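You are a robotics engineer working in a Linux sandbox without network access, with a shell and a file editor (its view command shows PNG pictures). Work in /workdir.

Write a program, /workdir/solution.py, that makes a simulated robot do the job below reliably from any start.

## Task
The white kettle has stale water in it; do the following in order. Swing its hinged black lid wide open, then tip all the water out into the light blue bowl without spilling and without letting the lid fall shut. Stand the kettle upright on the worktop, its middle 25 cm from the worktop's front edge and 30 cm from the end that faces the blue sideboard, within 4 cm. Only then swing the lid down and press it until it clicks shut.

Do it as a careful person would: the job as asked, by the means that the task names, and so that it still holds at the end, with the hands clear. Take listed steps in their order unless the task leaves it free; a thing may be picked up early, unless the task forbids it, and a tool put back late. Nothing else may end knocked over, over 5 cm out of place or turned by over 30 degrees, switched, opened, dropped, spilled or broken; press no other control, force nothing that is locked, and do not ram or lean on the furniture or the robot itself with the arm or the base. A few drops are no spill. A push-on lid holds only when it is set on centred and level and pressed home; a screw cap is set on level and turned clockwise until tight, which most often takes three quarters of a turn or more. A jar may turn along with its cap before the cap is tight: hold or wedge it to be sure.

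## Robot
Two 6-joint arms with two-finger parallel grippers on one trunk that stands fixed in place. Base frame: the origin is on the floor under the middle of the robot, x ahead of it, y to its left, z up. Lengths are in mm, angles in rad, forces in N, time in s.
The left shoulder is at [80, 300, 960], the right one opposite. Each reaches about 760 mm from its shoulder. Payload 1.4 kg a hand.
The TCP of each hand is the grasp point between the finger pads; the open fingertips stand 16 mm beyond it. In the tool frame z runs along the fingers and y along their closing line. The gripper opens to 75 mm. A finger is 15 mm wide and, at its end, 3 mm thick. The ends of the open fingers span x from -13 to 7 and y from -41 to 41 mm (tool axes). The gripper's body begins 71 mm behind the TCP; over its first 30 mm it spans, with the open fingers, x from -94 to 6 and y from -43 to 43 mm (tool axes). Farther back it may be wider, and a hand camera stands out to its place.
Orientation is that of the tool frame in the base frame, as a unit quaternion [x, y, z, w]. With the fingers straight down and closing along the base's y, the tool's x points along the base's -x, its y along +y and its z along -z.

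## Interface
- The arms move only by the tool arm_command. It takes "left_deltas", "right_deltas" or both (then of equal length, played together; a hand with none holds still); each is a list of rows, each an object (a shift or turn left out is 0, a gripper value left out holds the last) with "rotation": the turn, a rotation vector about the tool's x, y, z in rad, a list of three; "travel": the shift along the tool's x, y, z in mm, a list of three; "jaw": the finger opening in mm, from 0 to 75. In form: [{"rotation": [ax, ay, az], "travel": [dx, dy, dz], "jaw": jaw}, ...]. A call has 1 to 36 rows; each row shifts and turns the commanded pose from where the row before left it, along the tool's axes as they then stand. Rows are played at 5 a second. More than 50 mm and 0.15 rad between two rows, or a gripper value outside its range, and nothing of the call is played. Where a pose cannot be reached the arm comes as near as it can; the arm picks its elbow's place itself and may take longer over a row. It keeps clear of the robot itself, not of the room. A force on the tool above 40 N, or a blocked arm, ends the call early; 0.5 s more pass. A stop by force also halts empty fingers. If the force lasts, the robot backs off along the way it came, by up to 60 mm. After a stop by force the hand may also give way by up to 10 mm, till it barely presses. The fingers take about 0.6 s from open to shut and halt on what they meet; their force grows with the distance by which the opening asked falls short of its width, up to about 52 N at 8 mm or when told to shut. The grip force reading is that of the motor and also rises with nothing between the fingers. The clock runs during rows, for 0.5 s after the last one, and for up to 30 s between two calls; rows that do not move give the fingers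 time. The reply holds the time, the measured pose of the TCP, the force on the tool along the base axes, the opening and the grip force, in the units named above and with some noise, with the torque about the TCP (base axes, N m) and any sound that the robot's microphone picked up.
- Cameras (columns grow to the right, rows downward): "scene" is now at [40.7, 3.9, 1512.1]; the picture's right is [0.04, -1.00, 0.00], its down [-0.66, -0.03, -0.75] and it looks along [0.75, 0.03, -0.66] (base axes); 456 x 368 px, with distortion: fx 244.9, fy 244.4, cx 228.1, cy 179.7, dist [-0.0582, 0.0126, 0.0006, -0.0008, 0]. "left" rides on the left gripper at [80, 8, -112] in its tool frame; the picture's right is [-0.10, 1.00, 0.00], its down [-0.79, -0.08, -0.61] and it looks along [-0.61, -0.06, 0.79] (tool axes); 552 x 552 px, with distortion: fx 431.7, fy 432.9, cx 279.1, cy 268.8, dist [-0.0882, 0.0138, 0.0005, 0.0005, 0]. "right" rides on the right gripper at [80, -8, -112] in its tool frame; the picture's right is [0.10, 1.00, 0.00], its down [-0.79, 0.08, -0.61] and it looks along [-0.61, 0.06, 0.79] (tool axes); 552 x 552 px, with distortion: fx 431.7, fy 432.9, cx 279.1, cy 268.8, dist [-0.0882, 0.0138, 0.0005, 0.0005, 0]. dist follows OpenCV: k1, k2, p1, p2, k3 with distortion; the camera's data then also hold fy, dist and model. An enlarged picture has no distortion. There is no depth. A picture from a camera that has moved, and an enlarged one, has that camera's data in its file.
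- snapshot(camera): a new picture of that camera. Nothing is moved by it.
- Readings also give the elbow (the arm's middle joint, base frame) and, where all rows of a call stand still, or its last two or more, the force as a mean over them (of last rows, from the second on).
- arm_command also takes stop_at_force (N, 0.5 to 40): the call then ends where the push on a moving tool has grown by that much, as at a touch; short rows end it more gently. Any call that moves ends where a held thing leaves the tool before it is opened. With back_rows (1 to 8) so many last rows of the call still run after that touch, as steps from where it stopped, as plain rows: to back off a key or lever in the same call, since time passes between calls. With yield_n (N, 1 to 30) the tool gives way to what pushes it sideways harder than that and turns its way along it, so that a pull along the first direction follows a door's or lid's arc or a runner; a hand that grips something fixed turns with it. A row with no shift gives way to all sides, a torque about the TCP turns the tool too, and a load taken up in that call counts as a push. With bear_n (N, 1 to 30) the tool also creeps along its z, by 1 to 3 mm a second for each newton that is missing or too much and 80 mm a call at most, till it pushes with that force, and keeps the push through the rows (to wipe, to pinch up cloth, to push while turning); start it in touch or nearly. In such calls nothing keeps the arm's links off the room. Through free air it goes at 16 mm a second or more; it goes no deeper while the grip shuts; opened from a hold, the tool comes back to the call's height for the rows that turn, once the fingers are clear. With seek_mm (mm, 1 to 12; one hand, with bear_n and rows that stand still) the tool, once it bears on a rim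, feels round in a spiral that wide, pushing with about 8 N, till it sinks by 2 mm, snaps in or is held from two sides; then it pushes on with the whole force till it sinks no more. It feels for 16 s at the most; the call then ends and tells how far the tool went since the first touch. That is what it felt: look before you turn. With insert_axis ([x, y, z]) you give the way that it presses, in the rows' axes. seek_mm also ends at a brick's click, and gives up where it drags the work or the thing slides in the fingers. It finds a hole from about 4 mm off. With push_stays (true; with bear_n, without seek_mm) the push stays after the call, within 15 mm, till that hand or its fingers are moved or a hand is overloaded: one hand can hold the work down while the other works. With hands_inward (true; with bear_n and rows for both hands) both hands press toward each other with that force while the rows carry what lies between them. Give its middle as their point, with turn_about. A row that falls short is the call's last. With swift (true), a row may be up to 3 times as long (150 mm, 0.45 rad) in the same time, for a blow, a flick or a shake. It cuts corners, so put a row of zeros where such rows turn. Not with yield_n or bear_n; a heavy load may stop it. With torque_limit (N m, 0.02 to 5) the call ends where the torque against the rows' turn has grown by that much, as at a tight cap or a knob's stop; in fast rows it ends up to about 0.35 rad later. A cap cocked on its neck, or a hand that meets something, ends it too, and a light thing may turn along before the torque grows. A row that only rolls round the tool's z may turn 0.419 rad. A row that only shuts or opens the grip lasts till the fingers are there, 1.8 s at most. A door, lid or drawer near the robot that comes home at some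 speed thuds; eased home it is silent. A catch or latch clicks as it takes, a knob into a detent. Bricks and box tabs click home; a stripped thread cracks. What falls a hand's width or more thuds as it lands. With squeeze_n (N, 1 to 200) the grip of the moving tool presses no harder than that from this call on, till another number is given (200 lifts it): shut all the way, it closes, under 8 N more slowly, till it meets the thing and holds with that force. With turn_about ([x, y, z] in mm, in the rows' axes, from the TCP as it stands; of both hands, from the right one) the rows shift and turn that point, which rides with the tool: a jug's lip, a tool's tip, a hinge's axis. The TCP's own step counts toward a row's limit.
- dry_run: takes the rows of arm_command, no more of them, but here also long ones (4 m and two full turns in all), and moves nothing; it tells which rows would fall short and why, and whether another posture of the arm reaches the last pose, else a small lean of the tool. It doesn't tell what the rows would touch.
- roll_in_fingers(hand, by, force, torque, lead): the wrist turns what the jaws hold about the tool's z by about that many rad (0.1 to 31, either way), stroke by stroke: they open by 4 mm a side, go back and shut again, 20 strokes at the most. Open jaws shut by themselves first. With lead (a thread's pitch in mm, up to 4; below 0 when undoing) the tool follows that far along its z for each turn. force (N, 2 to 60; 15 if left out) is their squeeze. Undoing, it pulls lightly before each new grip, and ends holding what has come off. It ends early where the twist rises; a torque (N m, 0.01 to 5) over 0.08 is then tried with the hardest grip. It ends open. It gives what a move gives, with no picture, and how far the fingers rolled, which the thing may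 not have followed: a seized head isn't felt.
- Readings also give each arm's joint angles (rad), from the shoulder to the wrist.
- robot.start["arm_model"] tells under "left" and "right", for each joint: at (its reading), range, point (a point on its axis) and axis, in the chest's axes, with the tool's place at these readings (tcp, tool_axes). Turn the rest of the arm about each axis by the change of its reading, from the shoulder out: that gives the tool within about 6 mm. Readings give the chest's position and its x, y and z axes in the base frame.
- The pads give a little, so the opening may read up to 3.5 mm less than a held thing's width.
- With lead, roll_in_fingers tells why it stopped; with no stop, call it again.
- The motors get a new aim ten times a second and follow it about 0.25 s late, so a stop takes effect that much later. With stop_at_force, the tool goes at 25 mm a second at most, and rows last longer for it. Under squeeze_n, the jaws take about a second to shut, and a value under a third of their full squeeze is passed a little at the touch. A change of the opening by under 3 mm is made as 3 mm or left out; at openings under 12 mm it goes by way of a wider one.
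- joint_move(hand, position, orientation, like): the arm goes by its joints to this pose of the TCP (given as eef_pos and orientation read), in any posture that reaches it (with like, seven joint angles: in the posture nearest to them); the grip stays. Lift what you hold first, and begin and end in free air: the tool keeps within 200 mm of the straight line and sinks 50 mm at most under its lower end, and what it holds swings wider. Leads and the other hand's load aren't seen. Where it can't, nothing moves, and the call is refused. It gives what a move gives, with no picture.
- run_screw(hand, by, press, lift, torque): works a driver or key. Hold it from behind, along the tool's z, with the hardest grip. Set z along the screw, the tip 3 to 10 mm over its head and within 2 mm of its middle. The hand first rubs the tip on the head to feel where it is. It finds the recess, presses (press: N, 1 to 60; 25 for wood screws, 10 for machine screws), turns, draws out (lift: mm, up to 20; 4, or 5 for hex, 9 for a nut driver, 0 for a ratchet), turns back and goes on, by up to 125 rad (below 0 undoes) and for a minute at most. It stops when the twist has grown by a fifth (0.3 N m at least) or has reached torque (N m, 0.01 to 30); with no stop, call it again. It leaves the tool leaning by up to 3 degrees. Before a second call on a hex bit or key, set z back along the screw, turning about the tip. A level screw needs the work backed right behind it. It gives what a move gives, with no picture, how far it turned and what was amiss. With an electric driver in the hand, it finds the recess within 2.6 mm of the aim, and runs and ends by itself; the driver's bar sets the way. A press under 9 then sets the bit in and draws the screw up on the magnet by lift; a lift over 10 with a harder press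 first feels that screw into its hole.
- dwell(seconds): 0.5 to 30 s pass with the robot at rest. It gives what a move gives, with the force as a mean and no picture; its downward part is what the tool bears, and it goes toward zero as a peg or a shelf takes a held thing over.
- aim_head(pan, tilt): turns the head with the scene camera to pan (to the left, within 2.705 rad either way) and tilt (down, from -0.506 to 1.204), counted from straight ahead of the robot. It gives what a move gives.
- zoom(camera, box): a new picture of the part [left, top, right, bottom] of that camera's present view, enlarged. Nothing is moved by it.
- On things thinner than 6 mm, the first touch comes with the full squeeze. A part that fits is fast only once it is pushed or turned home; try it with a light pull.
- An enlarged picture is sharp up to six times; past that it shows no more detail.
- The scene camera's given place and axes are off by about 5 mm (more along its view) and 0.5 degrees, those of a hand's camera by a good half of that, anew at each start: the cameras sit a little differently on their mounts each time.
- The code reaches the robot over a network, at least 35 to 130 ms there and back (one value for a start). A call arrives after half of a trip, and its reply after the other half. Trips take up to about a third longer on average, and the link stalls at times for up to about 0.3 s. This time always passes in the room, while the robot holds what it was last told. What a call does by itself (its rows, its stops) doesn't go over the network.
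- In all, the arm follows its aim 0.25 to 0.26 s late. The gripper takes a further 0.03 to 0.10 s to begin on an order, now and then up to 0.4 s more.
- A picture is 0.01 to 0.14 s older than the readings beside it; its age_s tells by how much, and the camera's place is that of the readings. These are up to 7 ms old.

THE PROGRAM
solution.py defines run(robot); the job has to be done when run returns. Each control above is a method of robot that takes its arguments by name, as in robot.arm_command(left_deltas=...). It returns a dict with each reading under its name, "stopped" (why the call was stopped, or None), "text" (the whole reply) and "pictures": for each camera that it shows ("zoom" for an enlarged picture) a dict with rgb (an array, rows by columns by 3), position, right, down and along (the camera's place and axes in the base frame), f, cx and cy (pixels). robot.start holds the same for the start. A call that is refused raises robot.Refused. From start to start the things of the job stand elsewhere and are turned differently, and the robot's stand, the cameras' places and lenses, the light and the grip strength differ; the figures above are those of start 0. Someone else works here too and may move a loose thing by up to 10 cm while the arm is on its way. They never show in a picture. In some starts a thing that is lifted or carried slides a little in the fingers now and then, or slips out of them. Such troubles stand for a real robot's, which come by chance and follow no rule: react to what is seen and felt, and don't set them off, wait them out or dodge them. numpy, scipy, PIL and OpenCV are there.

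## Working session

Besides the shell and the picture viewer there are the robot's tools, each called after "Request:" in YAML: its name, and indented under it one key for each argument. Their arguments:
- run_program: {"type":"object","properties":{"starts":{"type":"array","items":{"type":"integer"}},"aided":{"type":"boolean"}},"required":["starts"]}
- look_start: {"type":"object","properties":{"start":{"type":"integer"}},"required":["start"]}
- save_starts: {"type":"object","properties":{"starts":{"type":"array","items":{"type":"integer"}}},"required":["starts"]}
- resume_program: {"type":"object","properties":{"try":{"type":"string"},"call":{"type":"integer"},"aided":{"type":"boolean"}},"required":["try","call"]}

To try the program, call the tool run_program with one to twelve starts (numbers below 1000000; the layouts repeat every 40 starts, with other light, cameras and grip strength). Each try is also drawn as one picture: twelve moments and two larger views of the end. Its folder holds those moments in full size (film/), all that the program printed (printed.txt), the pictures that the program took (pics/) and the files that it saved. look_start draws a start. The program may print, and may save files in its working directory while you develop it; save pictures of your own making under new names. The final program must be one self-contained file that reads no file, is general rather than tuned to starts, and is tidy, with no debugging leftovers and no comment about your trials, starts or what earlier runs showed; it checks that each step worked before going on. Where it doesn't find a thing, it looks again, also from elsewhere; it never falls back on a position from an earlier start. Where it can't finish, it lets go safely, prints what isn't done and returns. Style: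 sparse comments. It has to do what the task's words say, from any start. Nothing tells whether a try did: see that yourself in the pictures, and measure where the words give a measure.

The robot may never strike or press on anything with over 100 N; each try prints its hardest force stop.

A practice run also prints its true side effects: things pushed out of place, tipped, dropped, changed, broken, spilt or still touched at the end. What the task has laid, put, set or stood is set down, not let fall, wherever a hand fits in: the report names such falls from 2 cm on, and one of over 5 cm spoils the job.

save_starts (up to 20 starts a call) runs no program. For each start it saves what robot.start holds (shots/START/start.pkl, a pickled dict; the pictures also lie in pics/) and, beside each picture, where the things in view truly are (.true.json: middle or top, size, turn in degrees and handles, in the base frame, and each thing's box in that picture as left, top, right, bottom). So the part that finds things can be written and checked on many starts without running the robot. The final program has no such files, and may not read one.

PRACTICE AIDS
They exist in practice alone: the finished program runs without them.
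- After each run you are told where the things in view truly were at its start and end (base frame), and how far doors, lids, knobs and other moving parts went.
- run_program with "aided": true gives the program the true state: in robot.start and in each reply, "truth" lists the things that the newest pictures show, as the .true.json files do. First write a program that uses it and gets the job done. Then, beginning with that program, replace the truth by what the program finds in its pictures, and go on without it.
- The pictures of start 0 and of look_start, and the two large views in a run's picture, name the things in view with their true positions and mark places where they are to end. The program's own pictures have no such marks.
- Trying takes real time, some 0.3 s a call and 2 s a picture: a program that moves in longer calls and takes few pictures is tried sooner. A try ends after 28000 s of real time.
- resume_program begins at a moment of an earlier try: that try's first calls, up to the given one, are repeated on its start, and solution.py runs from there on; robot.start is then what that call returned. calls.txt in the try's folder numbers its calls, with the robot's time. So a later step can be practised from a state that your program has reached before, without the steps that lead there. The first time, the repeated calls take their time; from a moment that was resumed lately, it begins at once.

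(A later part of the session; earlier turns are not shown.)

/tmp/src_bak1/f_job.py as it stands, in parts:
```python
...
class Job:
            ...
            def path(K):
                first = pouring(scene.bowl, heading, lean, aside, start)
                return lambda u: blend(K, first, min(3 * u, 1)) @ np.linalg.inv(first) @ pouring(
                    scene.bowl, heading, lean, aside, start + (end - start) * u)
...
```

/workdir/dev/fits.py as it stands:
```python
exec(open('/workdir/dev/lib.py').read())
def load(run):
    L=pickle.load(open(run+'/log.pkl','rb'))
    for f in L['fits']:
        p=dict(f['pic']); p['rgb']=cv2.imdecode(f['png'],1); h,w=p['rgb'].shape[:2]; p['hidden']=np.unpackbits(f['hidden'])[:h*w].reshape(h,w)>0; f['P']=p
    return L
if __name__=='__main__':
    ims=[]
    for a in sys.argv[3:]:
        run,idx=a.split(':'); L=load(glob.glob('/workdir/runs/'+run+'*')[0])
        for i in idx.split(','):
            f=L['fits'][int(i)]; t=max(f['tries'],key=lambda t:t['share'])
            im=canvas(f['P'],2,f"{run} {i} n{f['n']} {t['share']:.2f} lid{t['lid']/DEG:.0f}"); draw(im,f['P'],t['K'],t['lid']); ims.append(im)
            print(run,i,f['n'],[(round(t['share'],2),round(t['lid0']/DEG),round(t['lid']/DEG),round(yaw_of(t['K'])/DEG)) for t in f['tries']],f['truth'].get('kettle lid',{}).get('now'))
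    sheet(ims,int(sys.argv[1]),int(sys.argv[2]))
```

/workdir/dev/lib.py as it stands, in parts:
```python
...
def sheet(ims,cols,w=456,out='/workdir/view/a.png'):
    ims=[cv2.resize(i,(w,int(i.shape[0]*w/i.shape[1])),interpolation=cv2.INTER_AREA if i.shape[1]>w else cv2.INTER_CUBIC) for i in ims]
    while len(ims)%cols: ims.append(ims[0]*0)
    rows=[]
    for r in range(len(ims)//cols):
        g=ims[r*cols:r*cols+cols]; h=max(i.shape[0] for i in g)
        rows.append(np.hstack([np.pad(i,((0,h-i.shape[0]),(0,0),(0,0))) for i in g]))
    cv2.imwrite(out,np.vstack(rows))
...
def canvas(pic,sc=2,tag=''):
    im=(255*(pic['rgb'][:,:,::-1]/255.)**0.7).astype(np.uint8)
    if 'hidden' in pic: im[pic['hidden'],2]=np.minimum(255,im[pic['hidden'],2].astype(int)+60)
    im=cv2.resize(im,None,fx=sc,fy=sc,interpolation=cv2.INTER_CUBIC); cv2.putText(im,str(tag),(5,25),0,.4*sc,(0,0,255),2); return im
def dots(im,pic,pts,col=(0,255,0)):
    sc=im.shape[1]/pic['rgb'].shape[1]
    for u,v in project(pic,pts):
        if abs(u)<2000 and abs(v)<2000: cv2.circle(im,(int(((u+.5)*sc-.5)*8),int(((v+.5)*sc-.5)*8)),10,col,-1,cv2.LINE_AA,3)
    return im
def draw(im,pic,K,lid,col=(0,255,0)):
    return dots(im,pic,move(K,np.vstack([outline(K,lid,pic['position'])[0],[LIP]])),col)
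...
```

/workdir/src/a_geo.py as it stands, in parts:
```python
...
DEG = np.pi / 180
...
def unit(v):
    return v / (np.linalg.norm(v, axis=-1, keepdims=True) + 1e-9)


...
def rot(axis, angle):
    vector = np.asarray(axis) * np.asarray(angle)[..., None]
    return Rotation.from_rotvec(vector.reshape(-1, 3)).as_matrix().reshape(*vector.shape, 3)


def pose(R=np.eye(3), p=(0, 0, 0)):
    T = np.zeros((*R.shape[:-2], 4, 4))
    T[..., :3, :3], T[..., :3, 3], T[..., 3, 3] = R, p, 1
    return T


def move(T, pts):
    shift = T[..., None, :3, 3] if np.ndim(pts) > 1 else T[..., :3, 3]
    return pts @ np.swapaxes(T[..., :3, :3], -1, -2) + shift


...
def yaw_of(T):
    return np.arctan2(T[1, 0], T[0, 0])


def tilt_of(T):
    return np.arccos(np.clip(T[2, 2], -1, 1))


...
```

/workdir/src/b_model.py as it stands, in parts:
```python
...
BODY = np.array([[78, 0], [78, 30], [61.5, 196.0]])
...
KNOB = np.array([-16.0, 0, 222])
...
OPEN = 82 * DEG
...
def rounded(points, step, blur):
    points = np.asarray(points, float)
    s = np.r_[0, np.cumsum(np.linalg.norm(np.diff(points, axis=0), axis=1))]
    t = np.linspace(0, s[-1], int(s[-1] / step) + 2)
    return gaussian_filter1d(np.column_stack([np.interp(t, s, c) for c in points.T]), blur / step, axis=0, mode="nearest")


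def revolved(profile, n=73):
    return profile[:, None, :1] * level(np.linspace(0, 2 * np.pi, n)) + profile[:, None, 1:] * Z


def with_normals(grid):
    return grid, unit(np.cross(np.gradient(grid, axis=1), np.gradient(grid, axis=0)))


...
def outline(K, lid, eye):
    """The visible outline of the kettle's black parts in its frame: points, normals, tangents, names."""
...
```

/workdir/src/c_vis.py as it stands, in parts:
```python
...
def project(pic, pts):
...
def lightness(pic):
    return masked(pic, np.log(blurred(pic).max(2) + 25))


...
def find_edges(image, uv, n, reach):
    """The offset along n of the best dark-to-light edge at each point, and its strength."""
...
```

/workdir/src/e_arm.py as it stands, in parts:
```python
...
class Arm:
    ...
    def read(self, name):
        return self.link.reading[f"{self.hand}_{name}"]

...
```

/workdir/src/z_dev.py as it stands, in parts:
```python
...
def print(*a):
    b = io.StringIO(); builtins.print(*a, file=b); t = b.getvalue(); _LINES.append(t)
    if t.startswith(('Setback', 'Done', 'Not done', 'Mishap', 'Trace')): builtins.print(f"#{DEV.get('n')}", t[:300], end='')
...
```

```bash
cd /workdir; cat > /tmp/q11.py <<'E'
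exec(open('/workdir/dev/fits.py').read().split("if __name__")[0])
S=[]
for d in sorted(glob.glob('/workdir/runs/03[123]_*')):
    L=load(d)
    for i,f in enumerate(L['fits']):
        t=f['tries']
        if len(t)==6 and t[0]['search']==0 and t[0]['spread'][2]==2 and t[-1]['lid']>1:
            b=max(t[:5],key=lambda t:t['share'])
            if b['share']<0.5: continue
            S.append((os.path.basename(d),i,f['P'],b['K'],t[-1]['lid_share'],b['share'],f['truth'].get('kettle lid',{}).get('now'),f['true']))
            print(os.path.basename(d),i,'yaw %.0f'%(yaw_of(b['K'])/DEG),b['K'][:2,3].round(),'share %.2f'%b['share'],'open ls %.2f'%t[-1]['lid_share'],'shut ls',[round(x['lid_share'],2) for x in t[:5] if x['lid']==0][:1],f['truth'].get('kettle lid',{}).get('now'))
pickle.dump(S,open('/tmp/looks.pkl','wb'))
E
python3 /tmp/q11.py | awk '{print}' | cut -c1-110 | sed 's/np.float64//' | head -150
```

```text
031_start16 0 yaw 131 [560. 160.] share 0.79 open ls 0.01 shut ls [(0.5)] -0.0
031_start16 3 yaw 157 [558. 172.] share 0.76 open ls 0.07 shut ls [(0.5)] -0.0
031_start16 6 yaw -170 [547. 172.] share 0.73 open ls 0.05 shut ls [(0.55)] -0.0
031_start16 9 yaw -121 [548. 171.] share 0.74 open ls 0.09 shut ls [(0.49)] -0.0
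031_start16 12 yaw -122 [552. 167.] share 0.68 open ls 0.32 shut ls [(0.37)] 82.0
031_start16 39 yaw -112 [510. 145.] share 0.72 open ls 0.39 shut ls [(0.32)] 81.8
031_start16 47 yaw -110 [679. 161.] share 0.73 open ls 0.33 shut ls [(0.3)] 81.9
031_start16 50 yaw -111 [681. 162.] share 0.77 open ls 0.01 shut ls [(0.48)] -0.0
031_start20 0 yaw 62 [661. 117.] share 0.78 open ls 0.00 shut ls [(0.6)] -0.0
031_start20 3 yaw -20 [660. 146.] share 0.70 open ls 0.02 shut ls [(0.46)] -0.0
031_start20 6 yaw -20 [660. 146.] share 0.70 open ls 0.02 shut ls [(0.46)] -0.0
031_start20 9 yaw -20 [660. 146.] share 0.70 open ls 0.02 shut ls [(0.47)] -0.0
031_start20 12 yaw -20 [660. 146.] share 0.70 open ls 0.04 shut ls [(0.47)] -0.0
031_start20 15 yaw -20 [660. 146.] share 0.70 open ls 0.04 shut ls [(0.46)] -0.0
031_start20 18 yaw -20 [660. 146.] share 0.70 open ls 0.04 shut ls [(0.47)] -0.0
031_start20 21 yaw -20 [660. 146.] share 0.70 open ls 0.04 shut ls [(0.47)] -0.0
031_start20 24 yaw -20 [660. 146.] share 0.70 open ls 0.02 shut ls [(0.47)] -0.0
031_start25 0 yaw -178 [690. 158.] share 0.62 open ls 0.06 shut ls [(0.23)] -0.0
031_start25 3 yaw -112 [661. 135.] share 0.74 open ls 0.01 shut ls [(0.45)] -0.0
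031_start25 6 yaw -114 [665. 134.] share 0.73 open ls 0.36 shut ls [(0.34)] 81.8
031_start25 32 yaw -121 [572. 165.] share 0.72 open ls 0.39 shut ls [(0.32)] 81.8
031_start25 40 yaw -122 [731. 198.] share 0.71 open ls 0.37 shut ls [(0.3)] 81.7
031_start25 43 yaw -121 [728. 197.] share 0.66 open ls 0.02 shut ls [(0.27)] -0.0
031_start26 0 yaw 126 [576. 149.] share 0.82 open ls 0.02 shut ls [(0.65)] -0.0
031_start26 3 yaw 159 [577. 156.] share 0.85 open ls 0.13 shut ls [(0.72)] -0.0
031_start26 6 yaw -175 [573. 150.] share 0.85 open ls 0.09 shut ls [(0.81)] -0.0
031_start26 9 yaw -121 [550. 140.] share 0.81 open ls 0.04 shut ls [(0.66)] -0.0
031_start26 12 yaw -121 [553. 140.] share 0.83 open ls 0.04 shut ls [(0.71)] -0.0
031_start26 15 yaw -125 [569. 138.] share 0.78 open ls 0.56 shut ls [(0.37)] 81.9
031_start26 42 yaw -111 [537.  91.] share 0.84 open ls 0.62 shut ls [(0.36)] 82.0
031_start26 50 yaw -109 [701. 170.] share 0.81 open ls 0.56 shut ls [(0.29)] 81.9
031_start26 53 yaw -108 [694. 171.] share 0.84 open ls 0.00 shut ls [(0.65)] -0.0
031_start35 0 yaw 36 [614.  37.] share 0.76 open ls 0.01 shut ls [(0.63)] -0.0
031_start35 3 yaw -44 [623.  50.] share 0.80 open ls 0.02 shut ls [(0.63)] -0.0
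031_start35 6 yaw -125 [605.  60.] share 0.82 open ls 0.01 shut ls [(0.65)] -0.0
031_start35 9 yaw -127 [613.  56.] share 0.79 open ls 0.53 shut ls [(0.27)] 81.9
031_start35 35 yaw -109 [564.  60.] share 0.80 open ls 0.56 shut ls [(0.23)] 81.8
031_start35 43 yaw -120 [720. 118.] share 0.82 open ls 0.61 shut ls [(0.26)] 81.8
031_start35 46 yaw -118 [714. 121.] share 0.82 open ls 0.02 shut ls [(0.65)] -0.0
031_start7 0 yaw -73 [580. 237.] share 0.81 open ls 0.01 shut ls [(0.63)] -0.0
031_start7 3 yaw -117 [561. 200.] share 0.81 open ls 0.05 shut ls [(0.67)] -0.0
031_start7 6 yaw -119 [563. 197.] share 0.74 open ls 0.53 shut ls [(0.38)] 81.9
031_start7 33 yaw -111 [517. 156.] share 0.78 open ls 0.56 shut ls [(0.28)] 81.8
031_start7 41 yaw -111 [682. 169.] share 0.79 open ls 0.55 shut ls [(0.05)] 81.9
031_start7 44 yaw -112 [684. 169.] share 0.81 open ls 0.02 shut ls [(0.57)] -0.0
032_start20 0 yaw 62 [661. 117.] share 0.78 open ls 0.00 shut ls [(0.62)] -0.0
032_start20 3 yaw -20 [660. 142.] share 0.69 open ls 0.04 shut ls [(0.45)] -0.0
032_start20 6 yaw -106 [671. 164.] share 0.80 open ls 0.00 shut ls [(0.55)] -0.0
032_start20 9 yaw -100 [646. 167.] share 0.80 open ls 0.02 shut ls [(0.51)] -0.0
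032_start20 12 yaw -103 [651. 167.] share 0.76 open ls 0.46 shut ls [(0.39)] 82.0
032_start20 39 yaw -121 [586. 145.] share 0.73 open ls 0.49 shut ls [(0.35)] 81.9
032_start20 47 yaw -111 [731. 160.] share 0.76 open ls 0.53 shut ls [(0.36)] 81.8
032_start20 50 yaw -108 [724. 163.] share 0.81 open ls 0.00 shut ls [(0.59)] -0.0
032_start26 0 yaw 126 [575. 149.] share 0.83 open ls 0.03 shut ls [(0.66)] -0.0
032_start26 3 yaw 159 [579. 153.] share 0.87 open ls 0.12 shut ls [(0.76)] -0.0
032_start26 6 yaw -174 [573. 149.] share 0.85 open ls 0.06 shut ls [(0.64)] -0.0
032_start26 9 yaw -122 [553. 140.] share 0.82 open ls 0.03 shut ls [(0.69)] -0.0
032_start26 12 yaw -123 [564. 137.] share 0.78 open ls 0.55 shut ls [(0.32)] 82.0
032_start26 39 yaw -111 [537. 111.] share 0.82 open ls 0.61 shut ls [(0.39)] 82.0
032_start26 47 yaw -109 [700. 169.] share 0.81 open ls 0.56 shut ls [(0.3)] 81.9
032_start26 50 yaw -109 [693. 169.] share 0.82 open ls 0.00 shut ls [(0.6)] -0.0
032_start42 0 yaw -160 [625.  93.] share 0.82 open ls 0.07 shut ls [(0.76)] -0.0
032_start42 3 yaw -129 [598.  97.] share 0.80 open ls 0.03 shut ls [(0.66)] -0.0
032_start42 6 yaw -130 [602.  95.] share 0.78 open ls 0.57 shut ls [(0.33)] 82.0
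032_start42 33 yaw -111 [569. 149.] share 0.84 open ls 0.64 shut ls [(0.33)] 82.0
032_start42 41 yaw -111 [737. 163.] share 0.83 open ls 0.62 shut ls [(0.29)] 81.8
032_start42 44 yaw -111 [738. 164.] share 0.82 open ls 0.01 shut ls [(0.63)] -0.0
032_start44 0 yaw 17 [595.  75.] share 0.77 open ls 0.00 shut ls [(0.71)] -0.0
032_start44 3 yaw -78 [589.  85.] share 0.80 open ls 0.10 shut ls [(0.62)] -0.0
032_start44 6 yaw -128 [570.  88.] share 0.83 open ls 0.04 shut ls [(0.72)] -0.0
032_start44 9 yaw -130 [577.  85.] share 0.76 open ls 0.52 shut ls [(0.34)] 82.0
032_start44 36 yaw -110 [522.  60.] share 0.81 open ls 0.59 shut ls [(0.27)] 81.8
032_start44 44 yaw -111 [686. 171.] share 0.80 open ls 0.55 shut ls [(0.19)] 81.8
032_start44 47 yaw -109 [683. 172.] share 0.81 open ls 0.01 shut ls [(0.58)] -0.0
032_start49 0 yaw 155 [630. -11.] share 0.87 open ls 0.09 shut ls [(0.79)] -0.0
032_start49 3 yaw -174 [634.  -8.] share 0.82 open ls 0.08 shut ls [(0.7)] -0.0
032_start49 6 yaw -141 [633. -12.] share 0.86 open ls 0.08 shut ls [(0.79)] -0.0
032_start49 9 yaw -143 [638. -15.] share 0.76 open ls 0.52 shut ls [(0.37)] 81.7
032_start49 36 yaw -120 [700.  74.] share 0.75 open ls 0.48 shut ls [(0.17)] 81.9
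032_start49 39 yaw -119 [697.  75.] share 0.84 open ls 0.00 shut ls [(0.72)] -0.0
032_start76 0 yaw 137 [665. 113.] share 0.83 open ls 0.03 shut ls [(0.65)] -0.0
032_start76 3 yaw 61 [659. 118.] share 0.80 open ls 0.01 shut ls [(0.64)] -0.0
032_start76 6 yaw -21 [656. 129.] share 0.76 open ls 0.01 shut ls [(0.63)] -0.0
032_start76 9 yaw -119 [655. 141.] share 0.83 open ls 0.02 shut ls [(0.68)] -0.0
032_start76 12 yaw -119 [660. 139.] share 0.78 open ls 0.53 shut ls [(0.25)] 81.9
032_start76 39 yaw -120 [603. 194.] share 0.76 open ls 0.53 shut ls [(0.37)] 81.8
032_start76 47 yaw -110 [745. 224.] share 0.78 open ls 0.51 shut ls [(0.24)] 81.8
032_start76 50 yaw -110 [744. 224.] share 0.85 open ls 0.01 shut ls [(0.71)] -0.0
032_start78 0 yaw 111 [649. 110.] share 0.80 open ls 0.05 shut ls [(0.62)] -0.0
032_start78 3 yaw 29 [638. 122.] share 0.74 open ls 0.01 shut ls [(0.67)] -0.0
032_start78 6 yaw -62 [619. 126.] share 0.78 open ls 0.02 shut ls [(0.58)] -0.0
032_start78 9 yaw -129 [627. 127.] share 0.86 open ls 0.07 shut ls [(0.75)] -0.0
032_start78 12 yaw -129 [630. 124.] share 0.79 open ls 0.56 shut ls [(0.36)] 82.0
032_start78 39 yaw -110 [583.  85.] share 0.82 open ls 0.60 shut ls [(0.24)] 81.8
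032_start78 47 yaw -120 [733. 123.] share 0.81 open ls 0.57 shut ls [(0.31)] 81.8
032_start78 50 yaw -120 [733. 123.] share 0.84 open ls 0.01 shut ls [(0.69)] -0.0
032_start79 0 yaw 129 [636. 191.] share 0.75 open ls 0.00 shut ls [(0.43)] -0.0
032_start79 3 yaw 45 [627. 200.] share 0.55 open ls 0.07 shut ls [(0.33)] -0.0
032_start79 6 yaw -39 [620. 210.] share 0.59 open ls 0.02 shut ls [(0.3)] -0.0
032_start79 9 yaw -106 [603. 221.] share 0.75 open ls 0.01 shut ls [(0.43)] -0.0
032_start79 12 yaw -112 [611. 222.] share 0.72 open ls 0.39 shut ls [(0.33)] 82.0
032_start79 20 yaw -110 [619. 192.] share 0.73 open ls 0.37 shut ls [(0.38)] 82.0
032_start79 47 yaw -112 [670.  96.] share 0.72 open ls 0.35 shut ls [(0.3)] 81.9
032_start79 55 yaw -110 [692. 111.] share 0.71 open ls 0.31 shut ls [(0.31)] 81.8
032_start79 58 yaw -108 [694. 109.] share 0.75 open ls 0.00 shut ls [(0.43)] -0.0
033_start1008 0 yaw 80 [649. 193.] share 0.80 open ls 0.01 shut ls [(0.58)] None
033_start1008 3 yaw -3 [629. 200.] share 0.77 open ls 0.00 shut ls [(0.68)] None
033_start1008 6 yaw -95 [617. 187.] share 0.85 open ls 0.11 shut ls [(0.67)] None
033_start1008 9 yaw -97 [619. 187.] share 0.70 open ls 0.08 shut ls [(0.28)] None
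033_start1008 11 yaw -97 [619. 187.] share 0.70 open ls 0.08 shut ls [(0.28)] None
033_start1008 13 yaw -97 [619. 187.] share 0.69 open ls 0.08 shut ls [(0.27)] None
033_start1008 15 yaw -97 [619. 187.] share 0.70 open ls 0.09 shut ls [(0.29)] None
033_start1008 17 yaw -97 [619. 187.] share 0.70 open ls 0.08 shut ls [(0.29)] None
033_start1008 19 yaw -97 [619. 187.] share 0.70 open ls 0.08 shut ls [(0.29)] None
033_start1008 21 yaw -97 [618. 187.] share 0.70 open ls 0.08 shut ls [(0.29)] None
033_start1008 23 yaw -97 [618. 187.] share 0.70 open ls 0.08 shut ls [(0.28)] None
033_start1012 0 yaw -145 [582. 134.] share 0.61 open ls 0.06 shut ls [(0.23)] None
033_start1012 3 yaw -124 [583. 129.] share 0.69 open ls 0.03 shut ls [(0.34)] None
033_start1012 6 yaw -127 [589. 127.] share 0.67 open ls 0.34 shut ls [(0.28)] None
033_start1012 33 yaw -123 [508.  98.] share 0.69 open ls 0.34 shut ls [(0.27)] None
033_start1012 41 yaw -121 [687. 153.] share 0.69 open ls 0.33 shut ls [(0.3)] None
033_start1012 44 yaw -118 [684. 155.] share 0.63 open ls 0.02 shut ls [(0.16)] None
033_start1015 0 yaw -169 [639. 230.] share 0.84 open ls 0.04 shut ls [(0.79)] None
033_start1015 3 yaw -100 [607. 197.] share 0.82 open ls 0.03 shut ls [(0.62)] None
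033_start1015 6 yaw -101 [611. 199.] share 0.81 open ls 0.57 shut ls [(0.19)] None
033_start1015 33 yaw -100 [673. 158.] share 0.84 open ls 0.66 shut ls [(0.22)] None
033_start1015 36 yaw -100 [674. 159.] share 0.83 open ls 0.02 shut ls [(0.64)] None
033_start1019 0 yaw -174 [639. 141.] share 0.82 open ls 0.07 shut ls [(0.67)] None
033_start1019 3 yaw -121 [637. 138.] share 0.84 open ls 0.05 shut ls [(0.72)] None
033_start1019 6 yaw -122 [644. 136.] share 0.76 open ls 0.51 shut ls [(0.23)] None
033_start1019 32 yaw -120 [697. 123.] share 0.79 open ls 0.56 shut ls [(0.2)] None
033_start1019 35 yaw -120 [696. 123.] share 0.83 open ls 0.02 shut ls [(0.68)] None
033_start1022 0 yaw -9 [613. 178.] share 0.79 open ls 0.00 shut ls [(0.48)] None
033_start1022 3 yaw -93 [616. 195.] share 0.84 open ls 0.03 shut ls [(0.68)] None
033_start1022 6 yaw -93 [618. 196.] share 0.74 open ls 0.43 shut ls [(0.13)] None
033_start1022 33 yaw -119 [690.  68.] share 0.76 open ls 0.48 shut ls [(0.06)] None
033_start1022 36 yaw -119 [685.  69.] share 0.82 open ls 0.01 shut ls [(0.67)] None
033_start1024 0 yaw 43 [498.   2.] share 0.57 open ls 0.01 shut ls [(0.33)] None
033_start1024 3 yaw -34 [524.  21.] share 0.57 open ls 0.01 shut ls [(0.35)] None
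033_start1024 6 yaw -125 [543.  29.] share 0.75 open ls 0.03 shut ls [(0.49)] None
033_start1024 9 yaw -129 [550.  28.] share 0.75 open ls 0.46 shut ls [(0.22)] None
033_start1024 36 yaw -98 [695. 116.] share 0.72 open ls 0.36 shut ls [(0.15)] None
033_start1024 39 yaw -97 [694. 115.] share 0.76 open ls 0.06 shut ls [(0.5)] None
033_start1027 0 yaw 76 [571. -31.] share 0.83 open ls 0.03 shut ls [(0.63)] None
033_start1027 3 yaw 173 [582. -39.] share 0.81 open ls 0.06 shut ls [(0.64)] None
033_start1027 6 yaw -143 [577. -42.] share 0.83 open ls 0.10 shut ls [(0.71)] None
033_start1027 9 yaw -145 [581. -46.] share 0.79 open ls 0.63 shut ls [(0.34)] None
033_start1027 17 yaw -140 [580. -49.] share 0.71 open ls 0.51 shut ls [(0.28)] None
033_start1027 43 yaw -99 [549.  85.] share 0.85 open ls 0.71 shut ls [(0.39)] None
033_start1027 51 yaw -122 [732. 122.] share 0.73 open ls 0.55 shut ls [(0.35)] None
```

```bash
cd /workdir; cat > /tmp/q12.py <<'E'
exec(open('/workdir/dev/fits.py').read().split("if __name__")[0])
ims=[]
for r,i in (('033_start1008',6),('033_start1008',9),('033_start1022',6),('033_start1030',35)):
    f=load('/workdir/runs/'+r)['fits'][i]; P=f['P']; t=f['tries'][-1]; K=t['K']; lid=OPEN
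    if i==6 and '1008' in r: t=max(f['tries'],key=lambda t:t['share']); K=t['K']; lid=0
    im=canvas(P,3,r); draw(im,P,K,lid); dots(im,P,move(K,revolved(BODY[-1:],37)[0]),(0,0,255)); ims.append(im[:, 300:1200]); print(P['rgb'].shape, P['f'])
sheet(ims,2,900)
E
python3 /tmp/q12.py
```

```text
(373, 456, 3) 638.2
(373, 456, 3) 638.2
(373, 456, 3) 642.3
(373, 456, 3) 651.5
```

View /workdir/view/a.png

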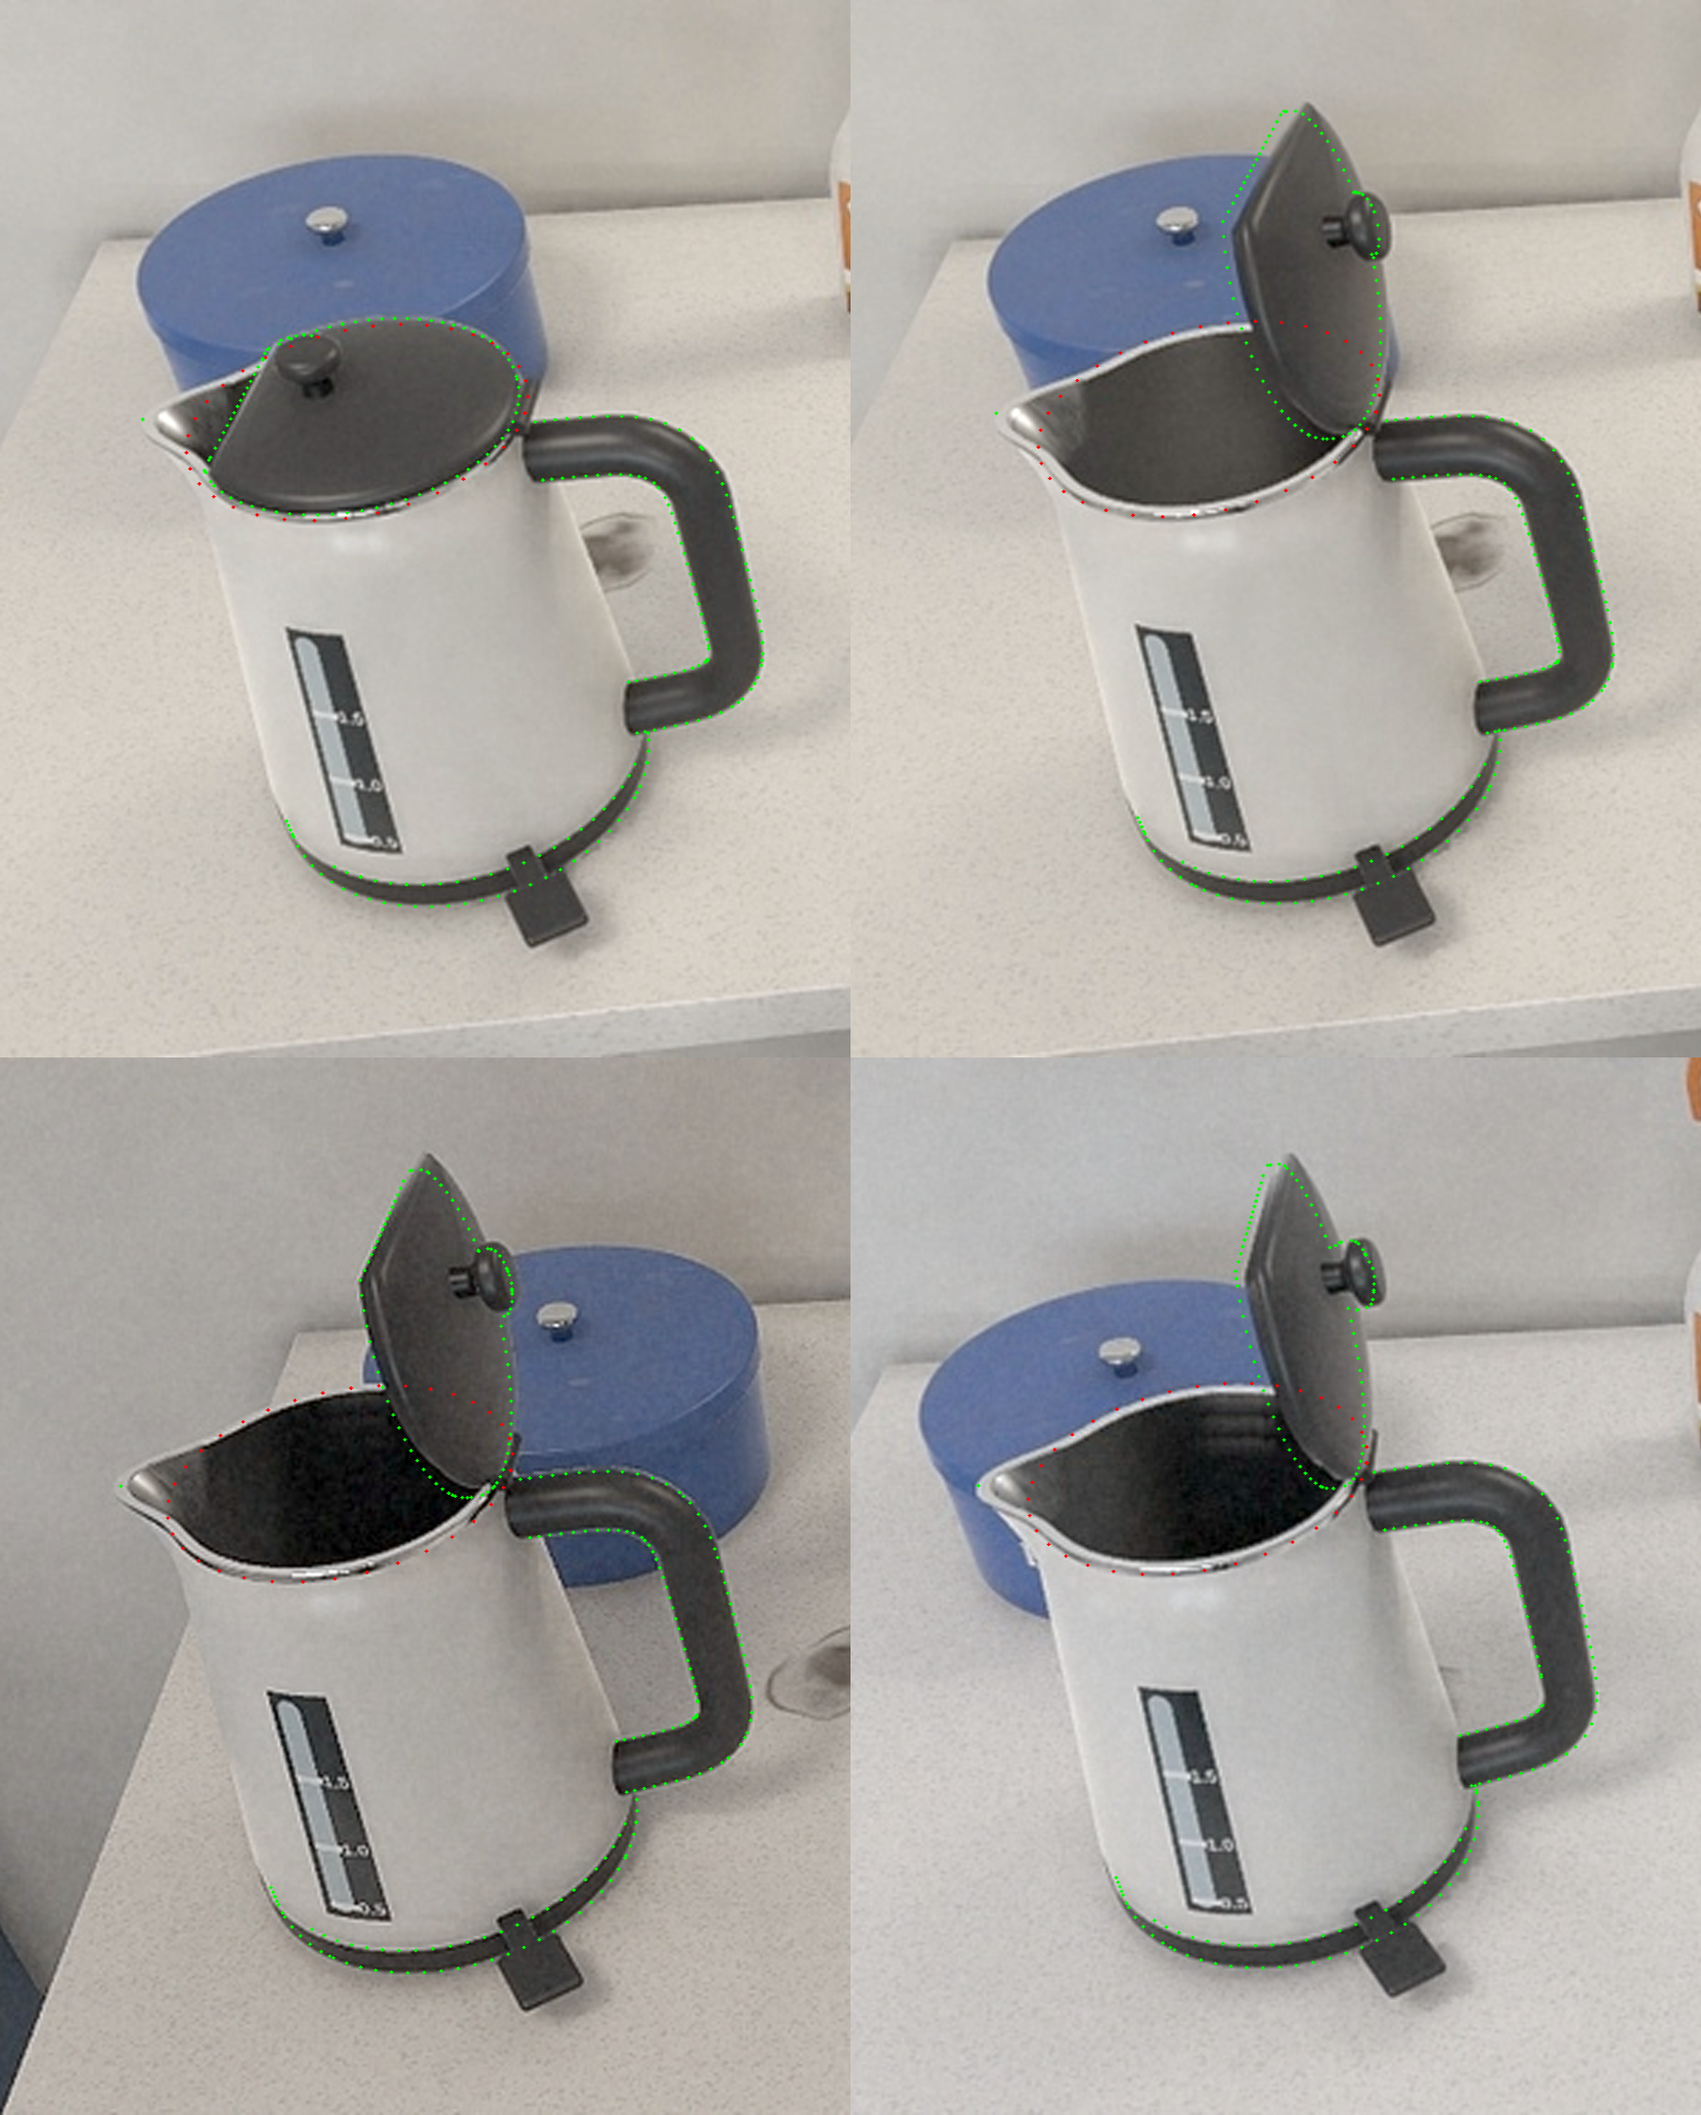

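```bash
cd /workdir; cat dev/calib.py; cat dev/mkset.py
```

```text
exec(open('/workdir/dev/lib.py').read())
from scipy.spatial import cKDTree
S=pickle.load(open('/tmp/set.pkl','rb')); rng=np.random.default_rng(0)
P0=dict(R=58.8,cut=42.1,zc=208.9,drop=7.5,ex=2.0,zb=195,kr=11.2,k0=219.5,k1=225.5,k2=227.5,sr=4.6,s1=216,hz0=176,hx1=120.9,hz1=181.7,hx2=128.1,hz2=45.8,hz3=35,blur=21,tr=11.4,rr=78,rz=15.3)
def build(p):
    global HANDLE,PARTS
    H=rounded([[52,0,p['hz0']],[p['hx1'],0,p['hz1']],[p['hx2'],0,p['hz2']],[66,0,p['hz3']]],0.25,p['blur'])
    HANDLE=H[np.linspace(0,len(H)-1,49).astype(int)]
    a=np.linspace(0,2*np.pi,25)[:,None]; across=np.cross(Y,unit(np.gradient(HANDLE,axis=0)))
    handle=HANDLE[:,None]+p['tr']*(np.cos(a)*across[:,None]+np.sin(a)*Y)
    dome=[[p['R']*u,p['zc']-p['drop']*u**p['ex']] for u in np.linspace(1,0.01,8)]
    lid=revolved(rounded([[53,p['zb']],[p['R'],p['zb']]]+dome,1.5,1.2))
    lid[...,:2]*=np.minimum(1,p['cut']/p['R']/np.maximum(-np.cos(np.linspace(0,2*np.pi,73)),0.01))[:,None]
    knob=revolved(rounded([[p['sr'],207],[p['sr'],p['s1']],[p['kr'],p['k0']],[p['kr'],p['k1']],[0.1,p['k2']]],0.7,1.5),25)
    ring=revolved(rounded([[73,0],[p['rr'],0],[p['rr'],15.3]],1.5,1))
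    PARTS={"handle":with_normals(handle),"lid":with_normals(lid),"knob":with_normals(knob+KNOB*X),"ring":with_normals(ring)}
def depth_in(pts,lid,_d=depth_in):
    b,h,pl=_d(pts,lid); return b,h+1,pl+2
def geom(pic,K,lid):
    pts,normals,tangents,names=outline(K,lid,pic['position']); uv=project(pic,move(K,pts))
    n=unit((project(pic,move(K,pts+tangents))-uv)[:,::-1]*[1,-1]); n*=np.sign(((project(pic,move(K,pts+normals))-uv)*n).sum(1,keepdims=True))
    return pts,uv,n,names
build(P0); V=[]; seen={}
for f in S:
    t=f['tries'][0]; tl=f['truth']['kettle lid']['now']; t=max(f['tries'],key=lambda t:t['share'])
    if t['search']==15: continue
    if t['search'] and abs(t['lid0']/DEG-tl)>20: continue
    key=(f['run'],t['search'],round(tl),tuple(np.round(move(np.linalg.inv(t['K']),np.array(f['P']['position']))[:1]/30)))
    if key in seen: continue
    seen[key]=1; K1=t['K']; c=move(K1,KNOB); lid=max(tl,0)*DEG; fits=[]
    for k in range(10 if t['search'] else 1):
        R=rot(rng.normal(size=3)*0.03*(k>0),1); K0=pose(R,c-R@c+unit(c-f['P']['position'])*rng.normal()*9*(k>0))@K1
        fits.append(fit_kettle(f['P'],K0,lid,[20]*3+[0.1]*3+[0.001],c,12) if t['search'] else fit_kettle(f['P'],K0,lid,[9]*3+[0.01]*2+[0.1,0.001],c,0))
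    F=max(fits,key=lambda F:F.share); V.append(dict(f=f,pic=f['P'],im=lightness(f['P']),K=F.kettle,lid=lid,hand=t['search']>0,K1=K1,share=F.share))
print(len(V),np.round([v['share'] for v in V],2))
p=dict(P0); keys=[k for k in P0 if k not in('rz','zb')]; sig=np.array([0.5 if k=='ex' else 2.0 for k in keys]); h=sig*0.25
for it in range(7):
    build(p)
    for v in V:
        pts,uv,n,names=geom(v['pic'],v['K'],v['lid']); d,st=find_edges(v['im'],uv,n,5 if it<3 else 3); ok=(st>0.3)&(names!='seam')
        v['t']=(uv+n*d[:,None])[ok]; v['n']=n[ok]; v['names']=names[ok]
    def res(v,K):
        pts,uv,n,names=geom(v['pic'],K,v['lid']); j=cKDTree(np.c_[uv,n*10]).query(np.c_[v['t'],v['n']*10])[1]
        return ((uv[j]-v['t'])*unit(n[j]+v['n'])).sum(1),pts[j]
    A=np.diag(1/sig**2); b=np.array([(p[k]-P0[k]) for k in keys])/sig**2; store=[]
    for v in V: v['r'],v['pts']=res(v,v['K']); v['J']=[]
    for k,hk in zip(keys,h):
        rr=[]
        for s in (1,-1):
            build({**p,k:p[k]+s*hk}); rr.append([res(v,v['K'])[0] for v in V])
        for v,a_,b_ in zip(V,*rr): v['J'].append(np.clip((a_-b_)/2/hk,-6,6))
    build(p)
    for v in V:
        c=move(v['K'],KNOB); W=move(v['K'],v['pts']); uv=project(v['pic'],W)
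        Jp=np.column_stack([((project(v['pic'],W+1e-3*e)-uv)*v['n']).sum(1)/1e-3 for e in np.eye(3)]+[((project(v['pic'],W+1e-5*np.cross(e,W-c))-uv)*v['n']).sum(1)/1e-5 for e in np.eye(3)])
        w=1/(1+(v['r']/(2.0 if it<3 else 1.2))**2)**2/2; Jm=np.array(v['J']).T
        ref=v['K1'] if v['hand'] else v['f']['true']; x=np.r_[c-move(ref,KNOB),Rotation.from_matrix(v['K'][:3,:3]@ref[:3,:3].T).as_rotvec()]
        pr=1/np.array([40]*3+[0.08]*3 if v['hand'] else [7]*3+[0.015]*3)**2
        App=Jp.T@(Jp*w[:,None])+np.diag(pr); bp=Jp.T@(w*v['r'])+pr*x; Apm=Jp.T@(Jm*w[:,None])
        A+=Jm.T@(Jm*w[:,None])-Apm.T@np.linalg.solve(App,Apm); b+=Jm.T@(w*v['r'])-Apm.T@np.linalg.solve(App,bp); store.append((App,bp,Apm,c))
    dm=-np.linalg.solve(A,b)
    for k,d in zip(keys,dm): p[k]+=d
    for v,(App,bp,Apm,c) in zip(V,store):
        dx=-np.linalg.solve(App,bp+Apm@dm); R=rot(dx[3:],1); v['K']=pose(R,c-R@c+dx[:3])@v['K']
    print(it,'med',[round(float(np.median(abs(np.concatenate([v['r'] for v in V if v['hand']==hh])))),2) for hh in (True,False)],{k:round(float(p[k]),1) for k in keys},flush=True)
build(p); ims=[]
for v in V:
    ref=v['f']['tries'][0]['K0'] if v['hand'] else v['f']['true']; kn=lambda K: move(K,KNOB); ray=unit(kn(ref)-v['pic']['position'])
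    print(v['f']['run'],v['f']['i'],v['hand'],'d ray %.1f'%((kn(v['K'])-kn(ref))@ray),'knob',kn(v['K']).round(),'true',kn(v['f']['true']).round(),'med %.2f'%np.median(abs(v['r'])))
    if (v['f']['run'],v['f']['i']) in [('021_start7',1),('021_start7',2),('021_start0',7),('021_start0',8),('021_start0',2),('021_start0',5),('021_start63',2),('021_start13',2),('021_start13',5),('016_start21',2)]:
        im=canvas(v['pic'],3,f"{v['f']['run']} {v['f']['i']}"); draw(im,v['pic'],v['K'],v['lid']); ims.append(im[:750])
sheet(ims,2,w=900)
exec(open('/workdir/dev/fits.py').read().split('if __name')[0])
import time
runs=[r for r in sorted(glob.glob('runs/0*')) if int(r[5:8])>=16 and os.path.exists(r+'/log.pkl')]
S=[]
for r in runs:
    L=load(r); seen=[]
    for i,f in enumerate(L['fits']):
        t=f['tries'][0]
        key=(t['search'],tuple(np.round(np.array(f['P']['position'])/4)),tuple(np.round(t['K0'][:3,3]/4)),round(t['lid0']),f['truth'].get('kettle lid',{}).get('now'))
        if key in seen: continue
        seen.append(key); f.pop('png'); f['run']=r[5:]; f['i']=i; S.append(f)
pickle.dump(S,open('/tmp/set.pkl','wb'))
for f in S:
    t=f['tries'][0]
    if t['search'] in (51,12,0): print(f['run'],f['i'],t['search'],round(t['lid0']/DEG),f['truth'].get('kettle lid',{}).get('now'),round(max(x['share'] for x in f['tries']),2), move(np.linalg.inv(t['K']),np.array(f['P']['position'])).round())
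```

```bash
cd /workdir; cat > dev/calib2.py <<'E'
exec(open('/workdir/dev/fits.py').read().split("if __name__")[0])
from scipy.spatial import cKDTree
rng=np.random.default_rng(0)
P0=dict(R=58.5,cut=44.7,zc=208.5,drop=7,zb=195,rb=53,kx=-16,kr=11.9,k0=218.6,k1=225.2,k2=229.3,sr=5.2,s1=215.7,hz0=176.6,hx1=118.9,hz1=184.3,hx2=129.4,hz2=47.7,hz3=34.5,blur=21.3,tr=11.3,rr=78.2,gx=58,gz=199,lx=0,zu=195,ze=199)
def build(p):
    global HANDLE,PARTS,HINGE
    HINGE=np.array([p['gx'],0,p['gz']])
    H=rounded([[52,0,p['hz0']],[p['hx1'],0,p['hz1']],[p['hx2'],0,p['hz2']],[66,0,p['hz3']]],0.25,p['blur'])
    HANDLE=H[np.linspace(0,len(H)-1,49).astype(int)]
    a=np.linspace(0,2*np.pi,25)[:,None]; across=np.cross(Y,unit(np.gradient(HANDLE,axis=0)))
    handle=HANDLE[:,None]+p['tr']*(np.cos(a)*across[:,None]+np.sin(a)*Y)
    dome=[[p['R']*u,p['zc']-p['drop']*u*u] for u in np.linspace(1,0.01,8)]
    lid=revolved(rounded([[p['rb'],p['zu']],[p['R'],p['zb']]]+dome,1.5,1.2))
    lid[...,:2]*=np.minimum(1,p['cut']/p['R']/np.maximum(-np.cos(np.linspace(0,2*np.pi,73)),0.01))[:,None]
    knob=revolved(rounded([[p['sr'],207],[p['sr'],p['s1']],[p['kr'],p['k0']],[p['kr'],p['k1']],[0.1,p['k2']]],0.7,1.5),25)
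    ring=revolved(rounded([[73,0],[p['rr'],0],[p['rr'],15.3]],1.5,1))
    PARTS={"handle":with_normals(handle),"lid":with_normals(lid+p['lx']*X),"knob":with_normals(knob+p['kx']*X),"ring":with_normals(ring)}
def depth_in(pts,lid,_d=depth_in):
    b,h,pl=_d(pts,lid); return b,h+1,pl+3
def geom(pic,K,lid):
    pts,normals,tangents,names=outline(K,lid,pic['position']); uv=project(pic,move(K,pts))
    n=unit((project(pic,move(K,pts+tangents))-uv)[:,::-1]*[1,-1]); n*=np.sign(((project(pic,move(K,pts+normals))-uv)*n).sum(1,keepdims=True))
    return pts,uv,n,names
build(P0); V=[]
for d in sorted(glob.glob('/workdir/runs/03[23]_*')):
    L=load(d); c={'lo':[], 'ls':[], 'ho':[], 'hs':[], 'w':[]}
    for i,f in enumerate(L['fits']):
        t=max(f['tries'],key=lambda t:t['share']); t0=f['tries'][0]; f['run']=os.path.basename(d); f['i']=i
        if t['share']<0.55: continue
        if len(f['tries'])==6 and t0['search']==0:
            op=f['tries'][-1]['lid_share']>0.25 or (f['run'],i) in (('033_start1008',9),('033_start1030',35))
            if f['run'] in ('033_start1008','033_start1030') and not op and i>6: continue
            c['lo' if op else 'ls'].append((f,f['tries'][-1] if op else t,False))
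        elif f['P']['rgb'].shape[0]==552: c['ho' if t['lid']>1 else 'hs'].append((f,t,True))
        elif t['lid']>1 and tilt_of(t['K'])>0.6: c['w'].append((f,t,True))
    for k,n in (('lo',1),('ls',1),('ho',2),('hs',1),('w',1)):
        for j in rng.permutation(len(c[k]))[:n]:
            f,t,hand=c[k][j]; f.pop('png',0); V.append(dict(f=f,kind=k,pic=f['P'],im=lightness(f['P']),K=t['K'],K1=t['K'],lid=t['lid'],hand=hand))
print(len(V),flush=True)
p=dict(P0); keys=[k for k in P0 if k not in('ze',)]; sig=np.array([2.0 for k in keys]); h=sig*0.25
for it in range(7):
    build(p)
    for v in V:
        pts,uv,n,names=geom(v['pic'],v['K'],v['lid']); d,st=find_edges(v['im'],uv,n,6 if it<3 else 3); ok=(st>0.3)&(names!='seam')
        v['t']=(uv+n*d[:,None])[ok]; v['n']=n[ok]; v['names']=names[ok]
    def res(v,K):
        pts,uv,n,names=geom(v['pic'],K,v['lid']); j=cKDTree(np.c_[uv,n*10]).query(np.c_[v['t'],v['n']*10])[1]
        return ((uv[j]-v['t'])*unit(n[j]+v['n'])).sum(1),pts[j]
    A=np.diag(1/sig**2); b=np.array([(p[k]-P0[k]) for k in keys])/sig**2; store=[]
    for v in V: v['r'],v['pts']=res(v,v['K']); v['J']=[]
    for k,hk in zip(keys,h):
        rr=[]
        for s in (1,-1):
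            build({**p,k:p[k]+s*hk}); rr.append([res(v,v['K'])[0] for v in V])
        for v,a_,b_ in zip(V,*rr): v['J'].append(np.clip((a_-b_)/2/hk,-6,6))
    build(p)
    for v in V:
        c=move(v['K'],KNOB); W=move(v['K'],v['pts']); uv=project(v['pic'],W)
        Jp=np.column_stack([((project(v['pic'],W+1e-3*e)-uv)*v['n']).sum(1)/1e-3 for e in np.eye(3)]+[((project(v['pic'],W+1e-5*np.cross(e,W-c))-uv)*v['n']).sum(1)/1e-5 for e in np.eye(3)])
        w=1/(1+(v['r']/(3.0 if it<3 else 1.2))**2)**2/2; Jm=np.array(v['J']).T
        ref=v['K1']; x=np.r_[c-move(ref,KNOB),Rotation.from_matrix(v['K'][:3,:3]@ref[:3,:3].T).as_rotvec()]
        pr=1/np.array([30]*3+[0.08]*3 if v['hand'] else [8]*3+[0.012]*2+[0.03])**2
        App=Jp.T@(Jp*w[:,None])+np.diag(pr); bp=Jp.T@(w*v['r'])+pr*x; Apm=Jp.T@(Jm*w[:,None])
        A+=Jm.T@(Jm*w[:,None])-Apm.T@np.linalg.solve(App,Apm); b+=Jm.T@(w*v['r'])-Apm.T@np.linalg.solve(App,bp); store.append((App,bp,Apm,c))
    dm=-np.linalg.solve(A,b)
    for k,d in zip(keys,dm): p[k]+=d
    for v,(App,bp,Apm,c) in zip(V,store):
        dx=-np.linalg.solve(App,bp+Apm@dm); R=rot(dx[3:],1); v['K']=pose(R,c-R@c+dx[:3])@v['K']
    print(it,'med',{hh:round(float(np.median(abs(np.concatenate([v['r'][np.isin(v['names'],('lid','knob'))] for v in V if v['kind']==hh])))),2) for hh in ('lo','ls','ho','hs','w')},{k:round(float(p[k]),1) for k in keys},flush=True)
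build(p); ims=[]
for v in V:
    if v['kind']=='lo': print(v['f']['run'],'tilt',np.degrees(Rotation.from_matrix(v['K'][:3,:3]@v['K1'][:3,:3].T).as_rotvec()).round(1),(v['K']-v['K1'])[:3,3].round(1))
pickle.dump((p,V),open('/tmp/calib2.pkl','wb'))
for v in [v for v in V if v['kind']=='lo'][8:20:4]+[v for v in V if v['kind']=='ho'][::12][:3]:
    im=canvas(v['pic'],3,f"{v['f']['run']} {v['f']['i']}"); draw(im,v['pic'],v['K'],v['lid']); ims.append(im[:900])
sheet(ims,2,w=900)
E
time python3 dev/calib2.py
```

```text
117
0 med {'lo': 1.12, 'ls': 0.9, 'ho': 0.65, 'hs': 0.31, 'w': 0.44} {'R': 58.9, 'cut': 44.2, 'zc': 208.7, 'drop': 7.6, 'zb': 195.3, 'rb': 52.0, 'kx': -16.0, 'kr': 11.8, 'k0': 218.9, 'k1': 225.2, 'k2': 229.2, 'sr': 5.2, 's1': 215.9, 'hz0': 176.6, 'hx1': 118.7, 'hz1': 184.1, 'hx2': 129.1, 'hz2': 48.1, 'hz3': 33.9, 'blur': 21.4, 'tr': 11.4, 'rr': 78.1, 'gx': 58.1, 'gz': 198.6, 'lx': -1.2, 'zu': 193.3}
1 med {'lo': 0.5, 'ls': 0.53, 'ho': 0.53, 'hs': 0.33, 'w': 0.4} {'R': 59.2, 'cut': 44.1, 'zc': 208.8, 'drop': 8.0, 'zb': 195.7, 'rb': 52.1, 'kx': -15.9, 'kr': 11.8, 'k0': 218.8, 'k1': 225.2, 'k2': 229.0, 'sr': 5.2, 's1': 216.1, 'hz0': 176.6, 'hx1': 118.5, 'hz1': 184.0, 'hx2': 128.9, 'hz2': 48.1, 'hz3': 33.6, 'blur': 21.4, 'tr': 11.4, 'rr': 78.2, 'gx': 58.2, 'gz': 198.4, 'lx': -1.7, 'zu': 193.1}
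2 med {'lo': 0.35, 'ls': 0.46, 'ho': 0.52, 'hs': 0.34, 'w': 0.37} {'R': 59.4, 'cut': 44.0, 'zc': 209.1, 'drop': 8.2, 'zb': 195.8, 'rb': 52.2, 'kx': -15.7, 'kr': 11.8, 'k0': 218.9, 'k1': 225.2, 'k2': 228.9, 'sr': 5.2, 's1': 216.3, 'hz0': 176.6, 'hx1': 118.6, 'hz1': 183.9, 'hx2': 128.9, 'hz2': 48.0, 'hz3': 33.4, 'blur': 21.4, 'tr': 11.4, 'rr': 78.3, 'gx': 58.4, 'gz': 198.4, 'lx': -1.9, 'zu': 192.9}
Still running in the background as job /tmp/bash_jobs.1000/5c338b140eed (pid 7227).
```

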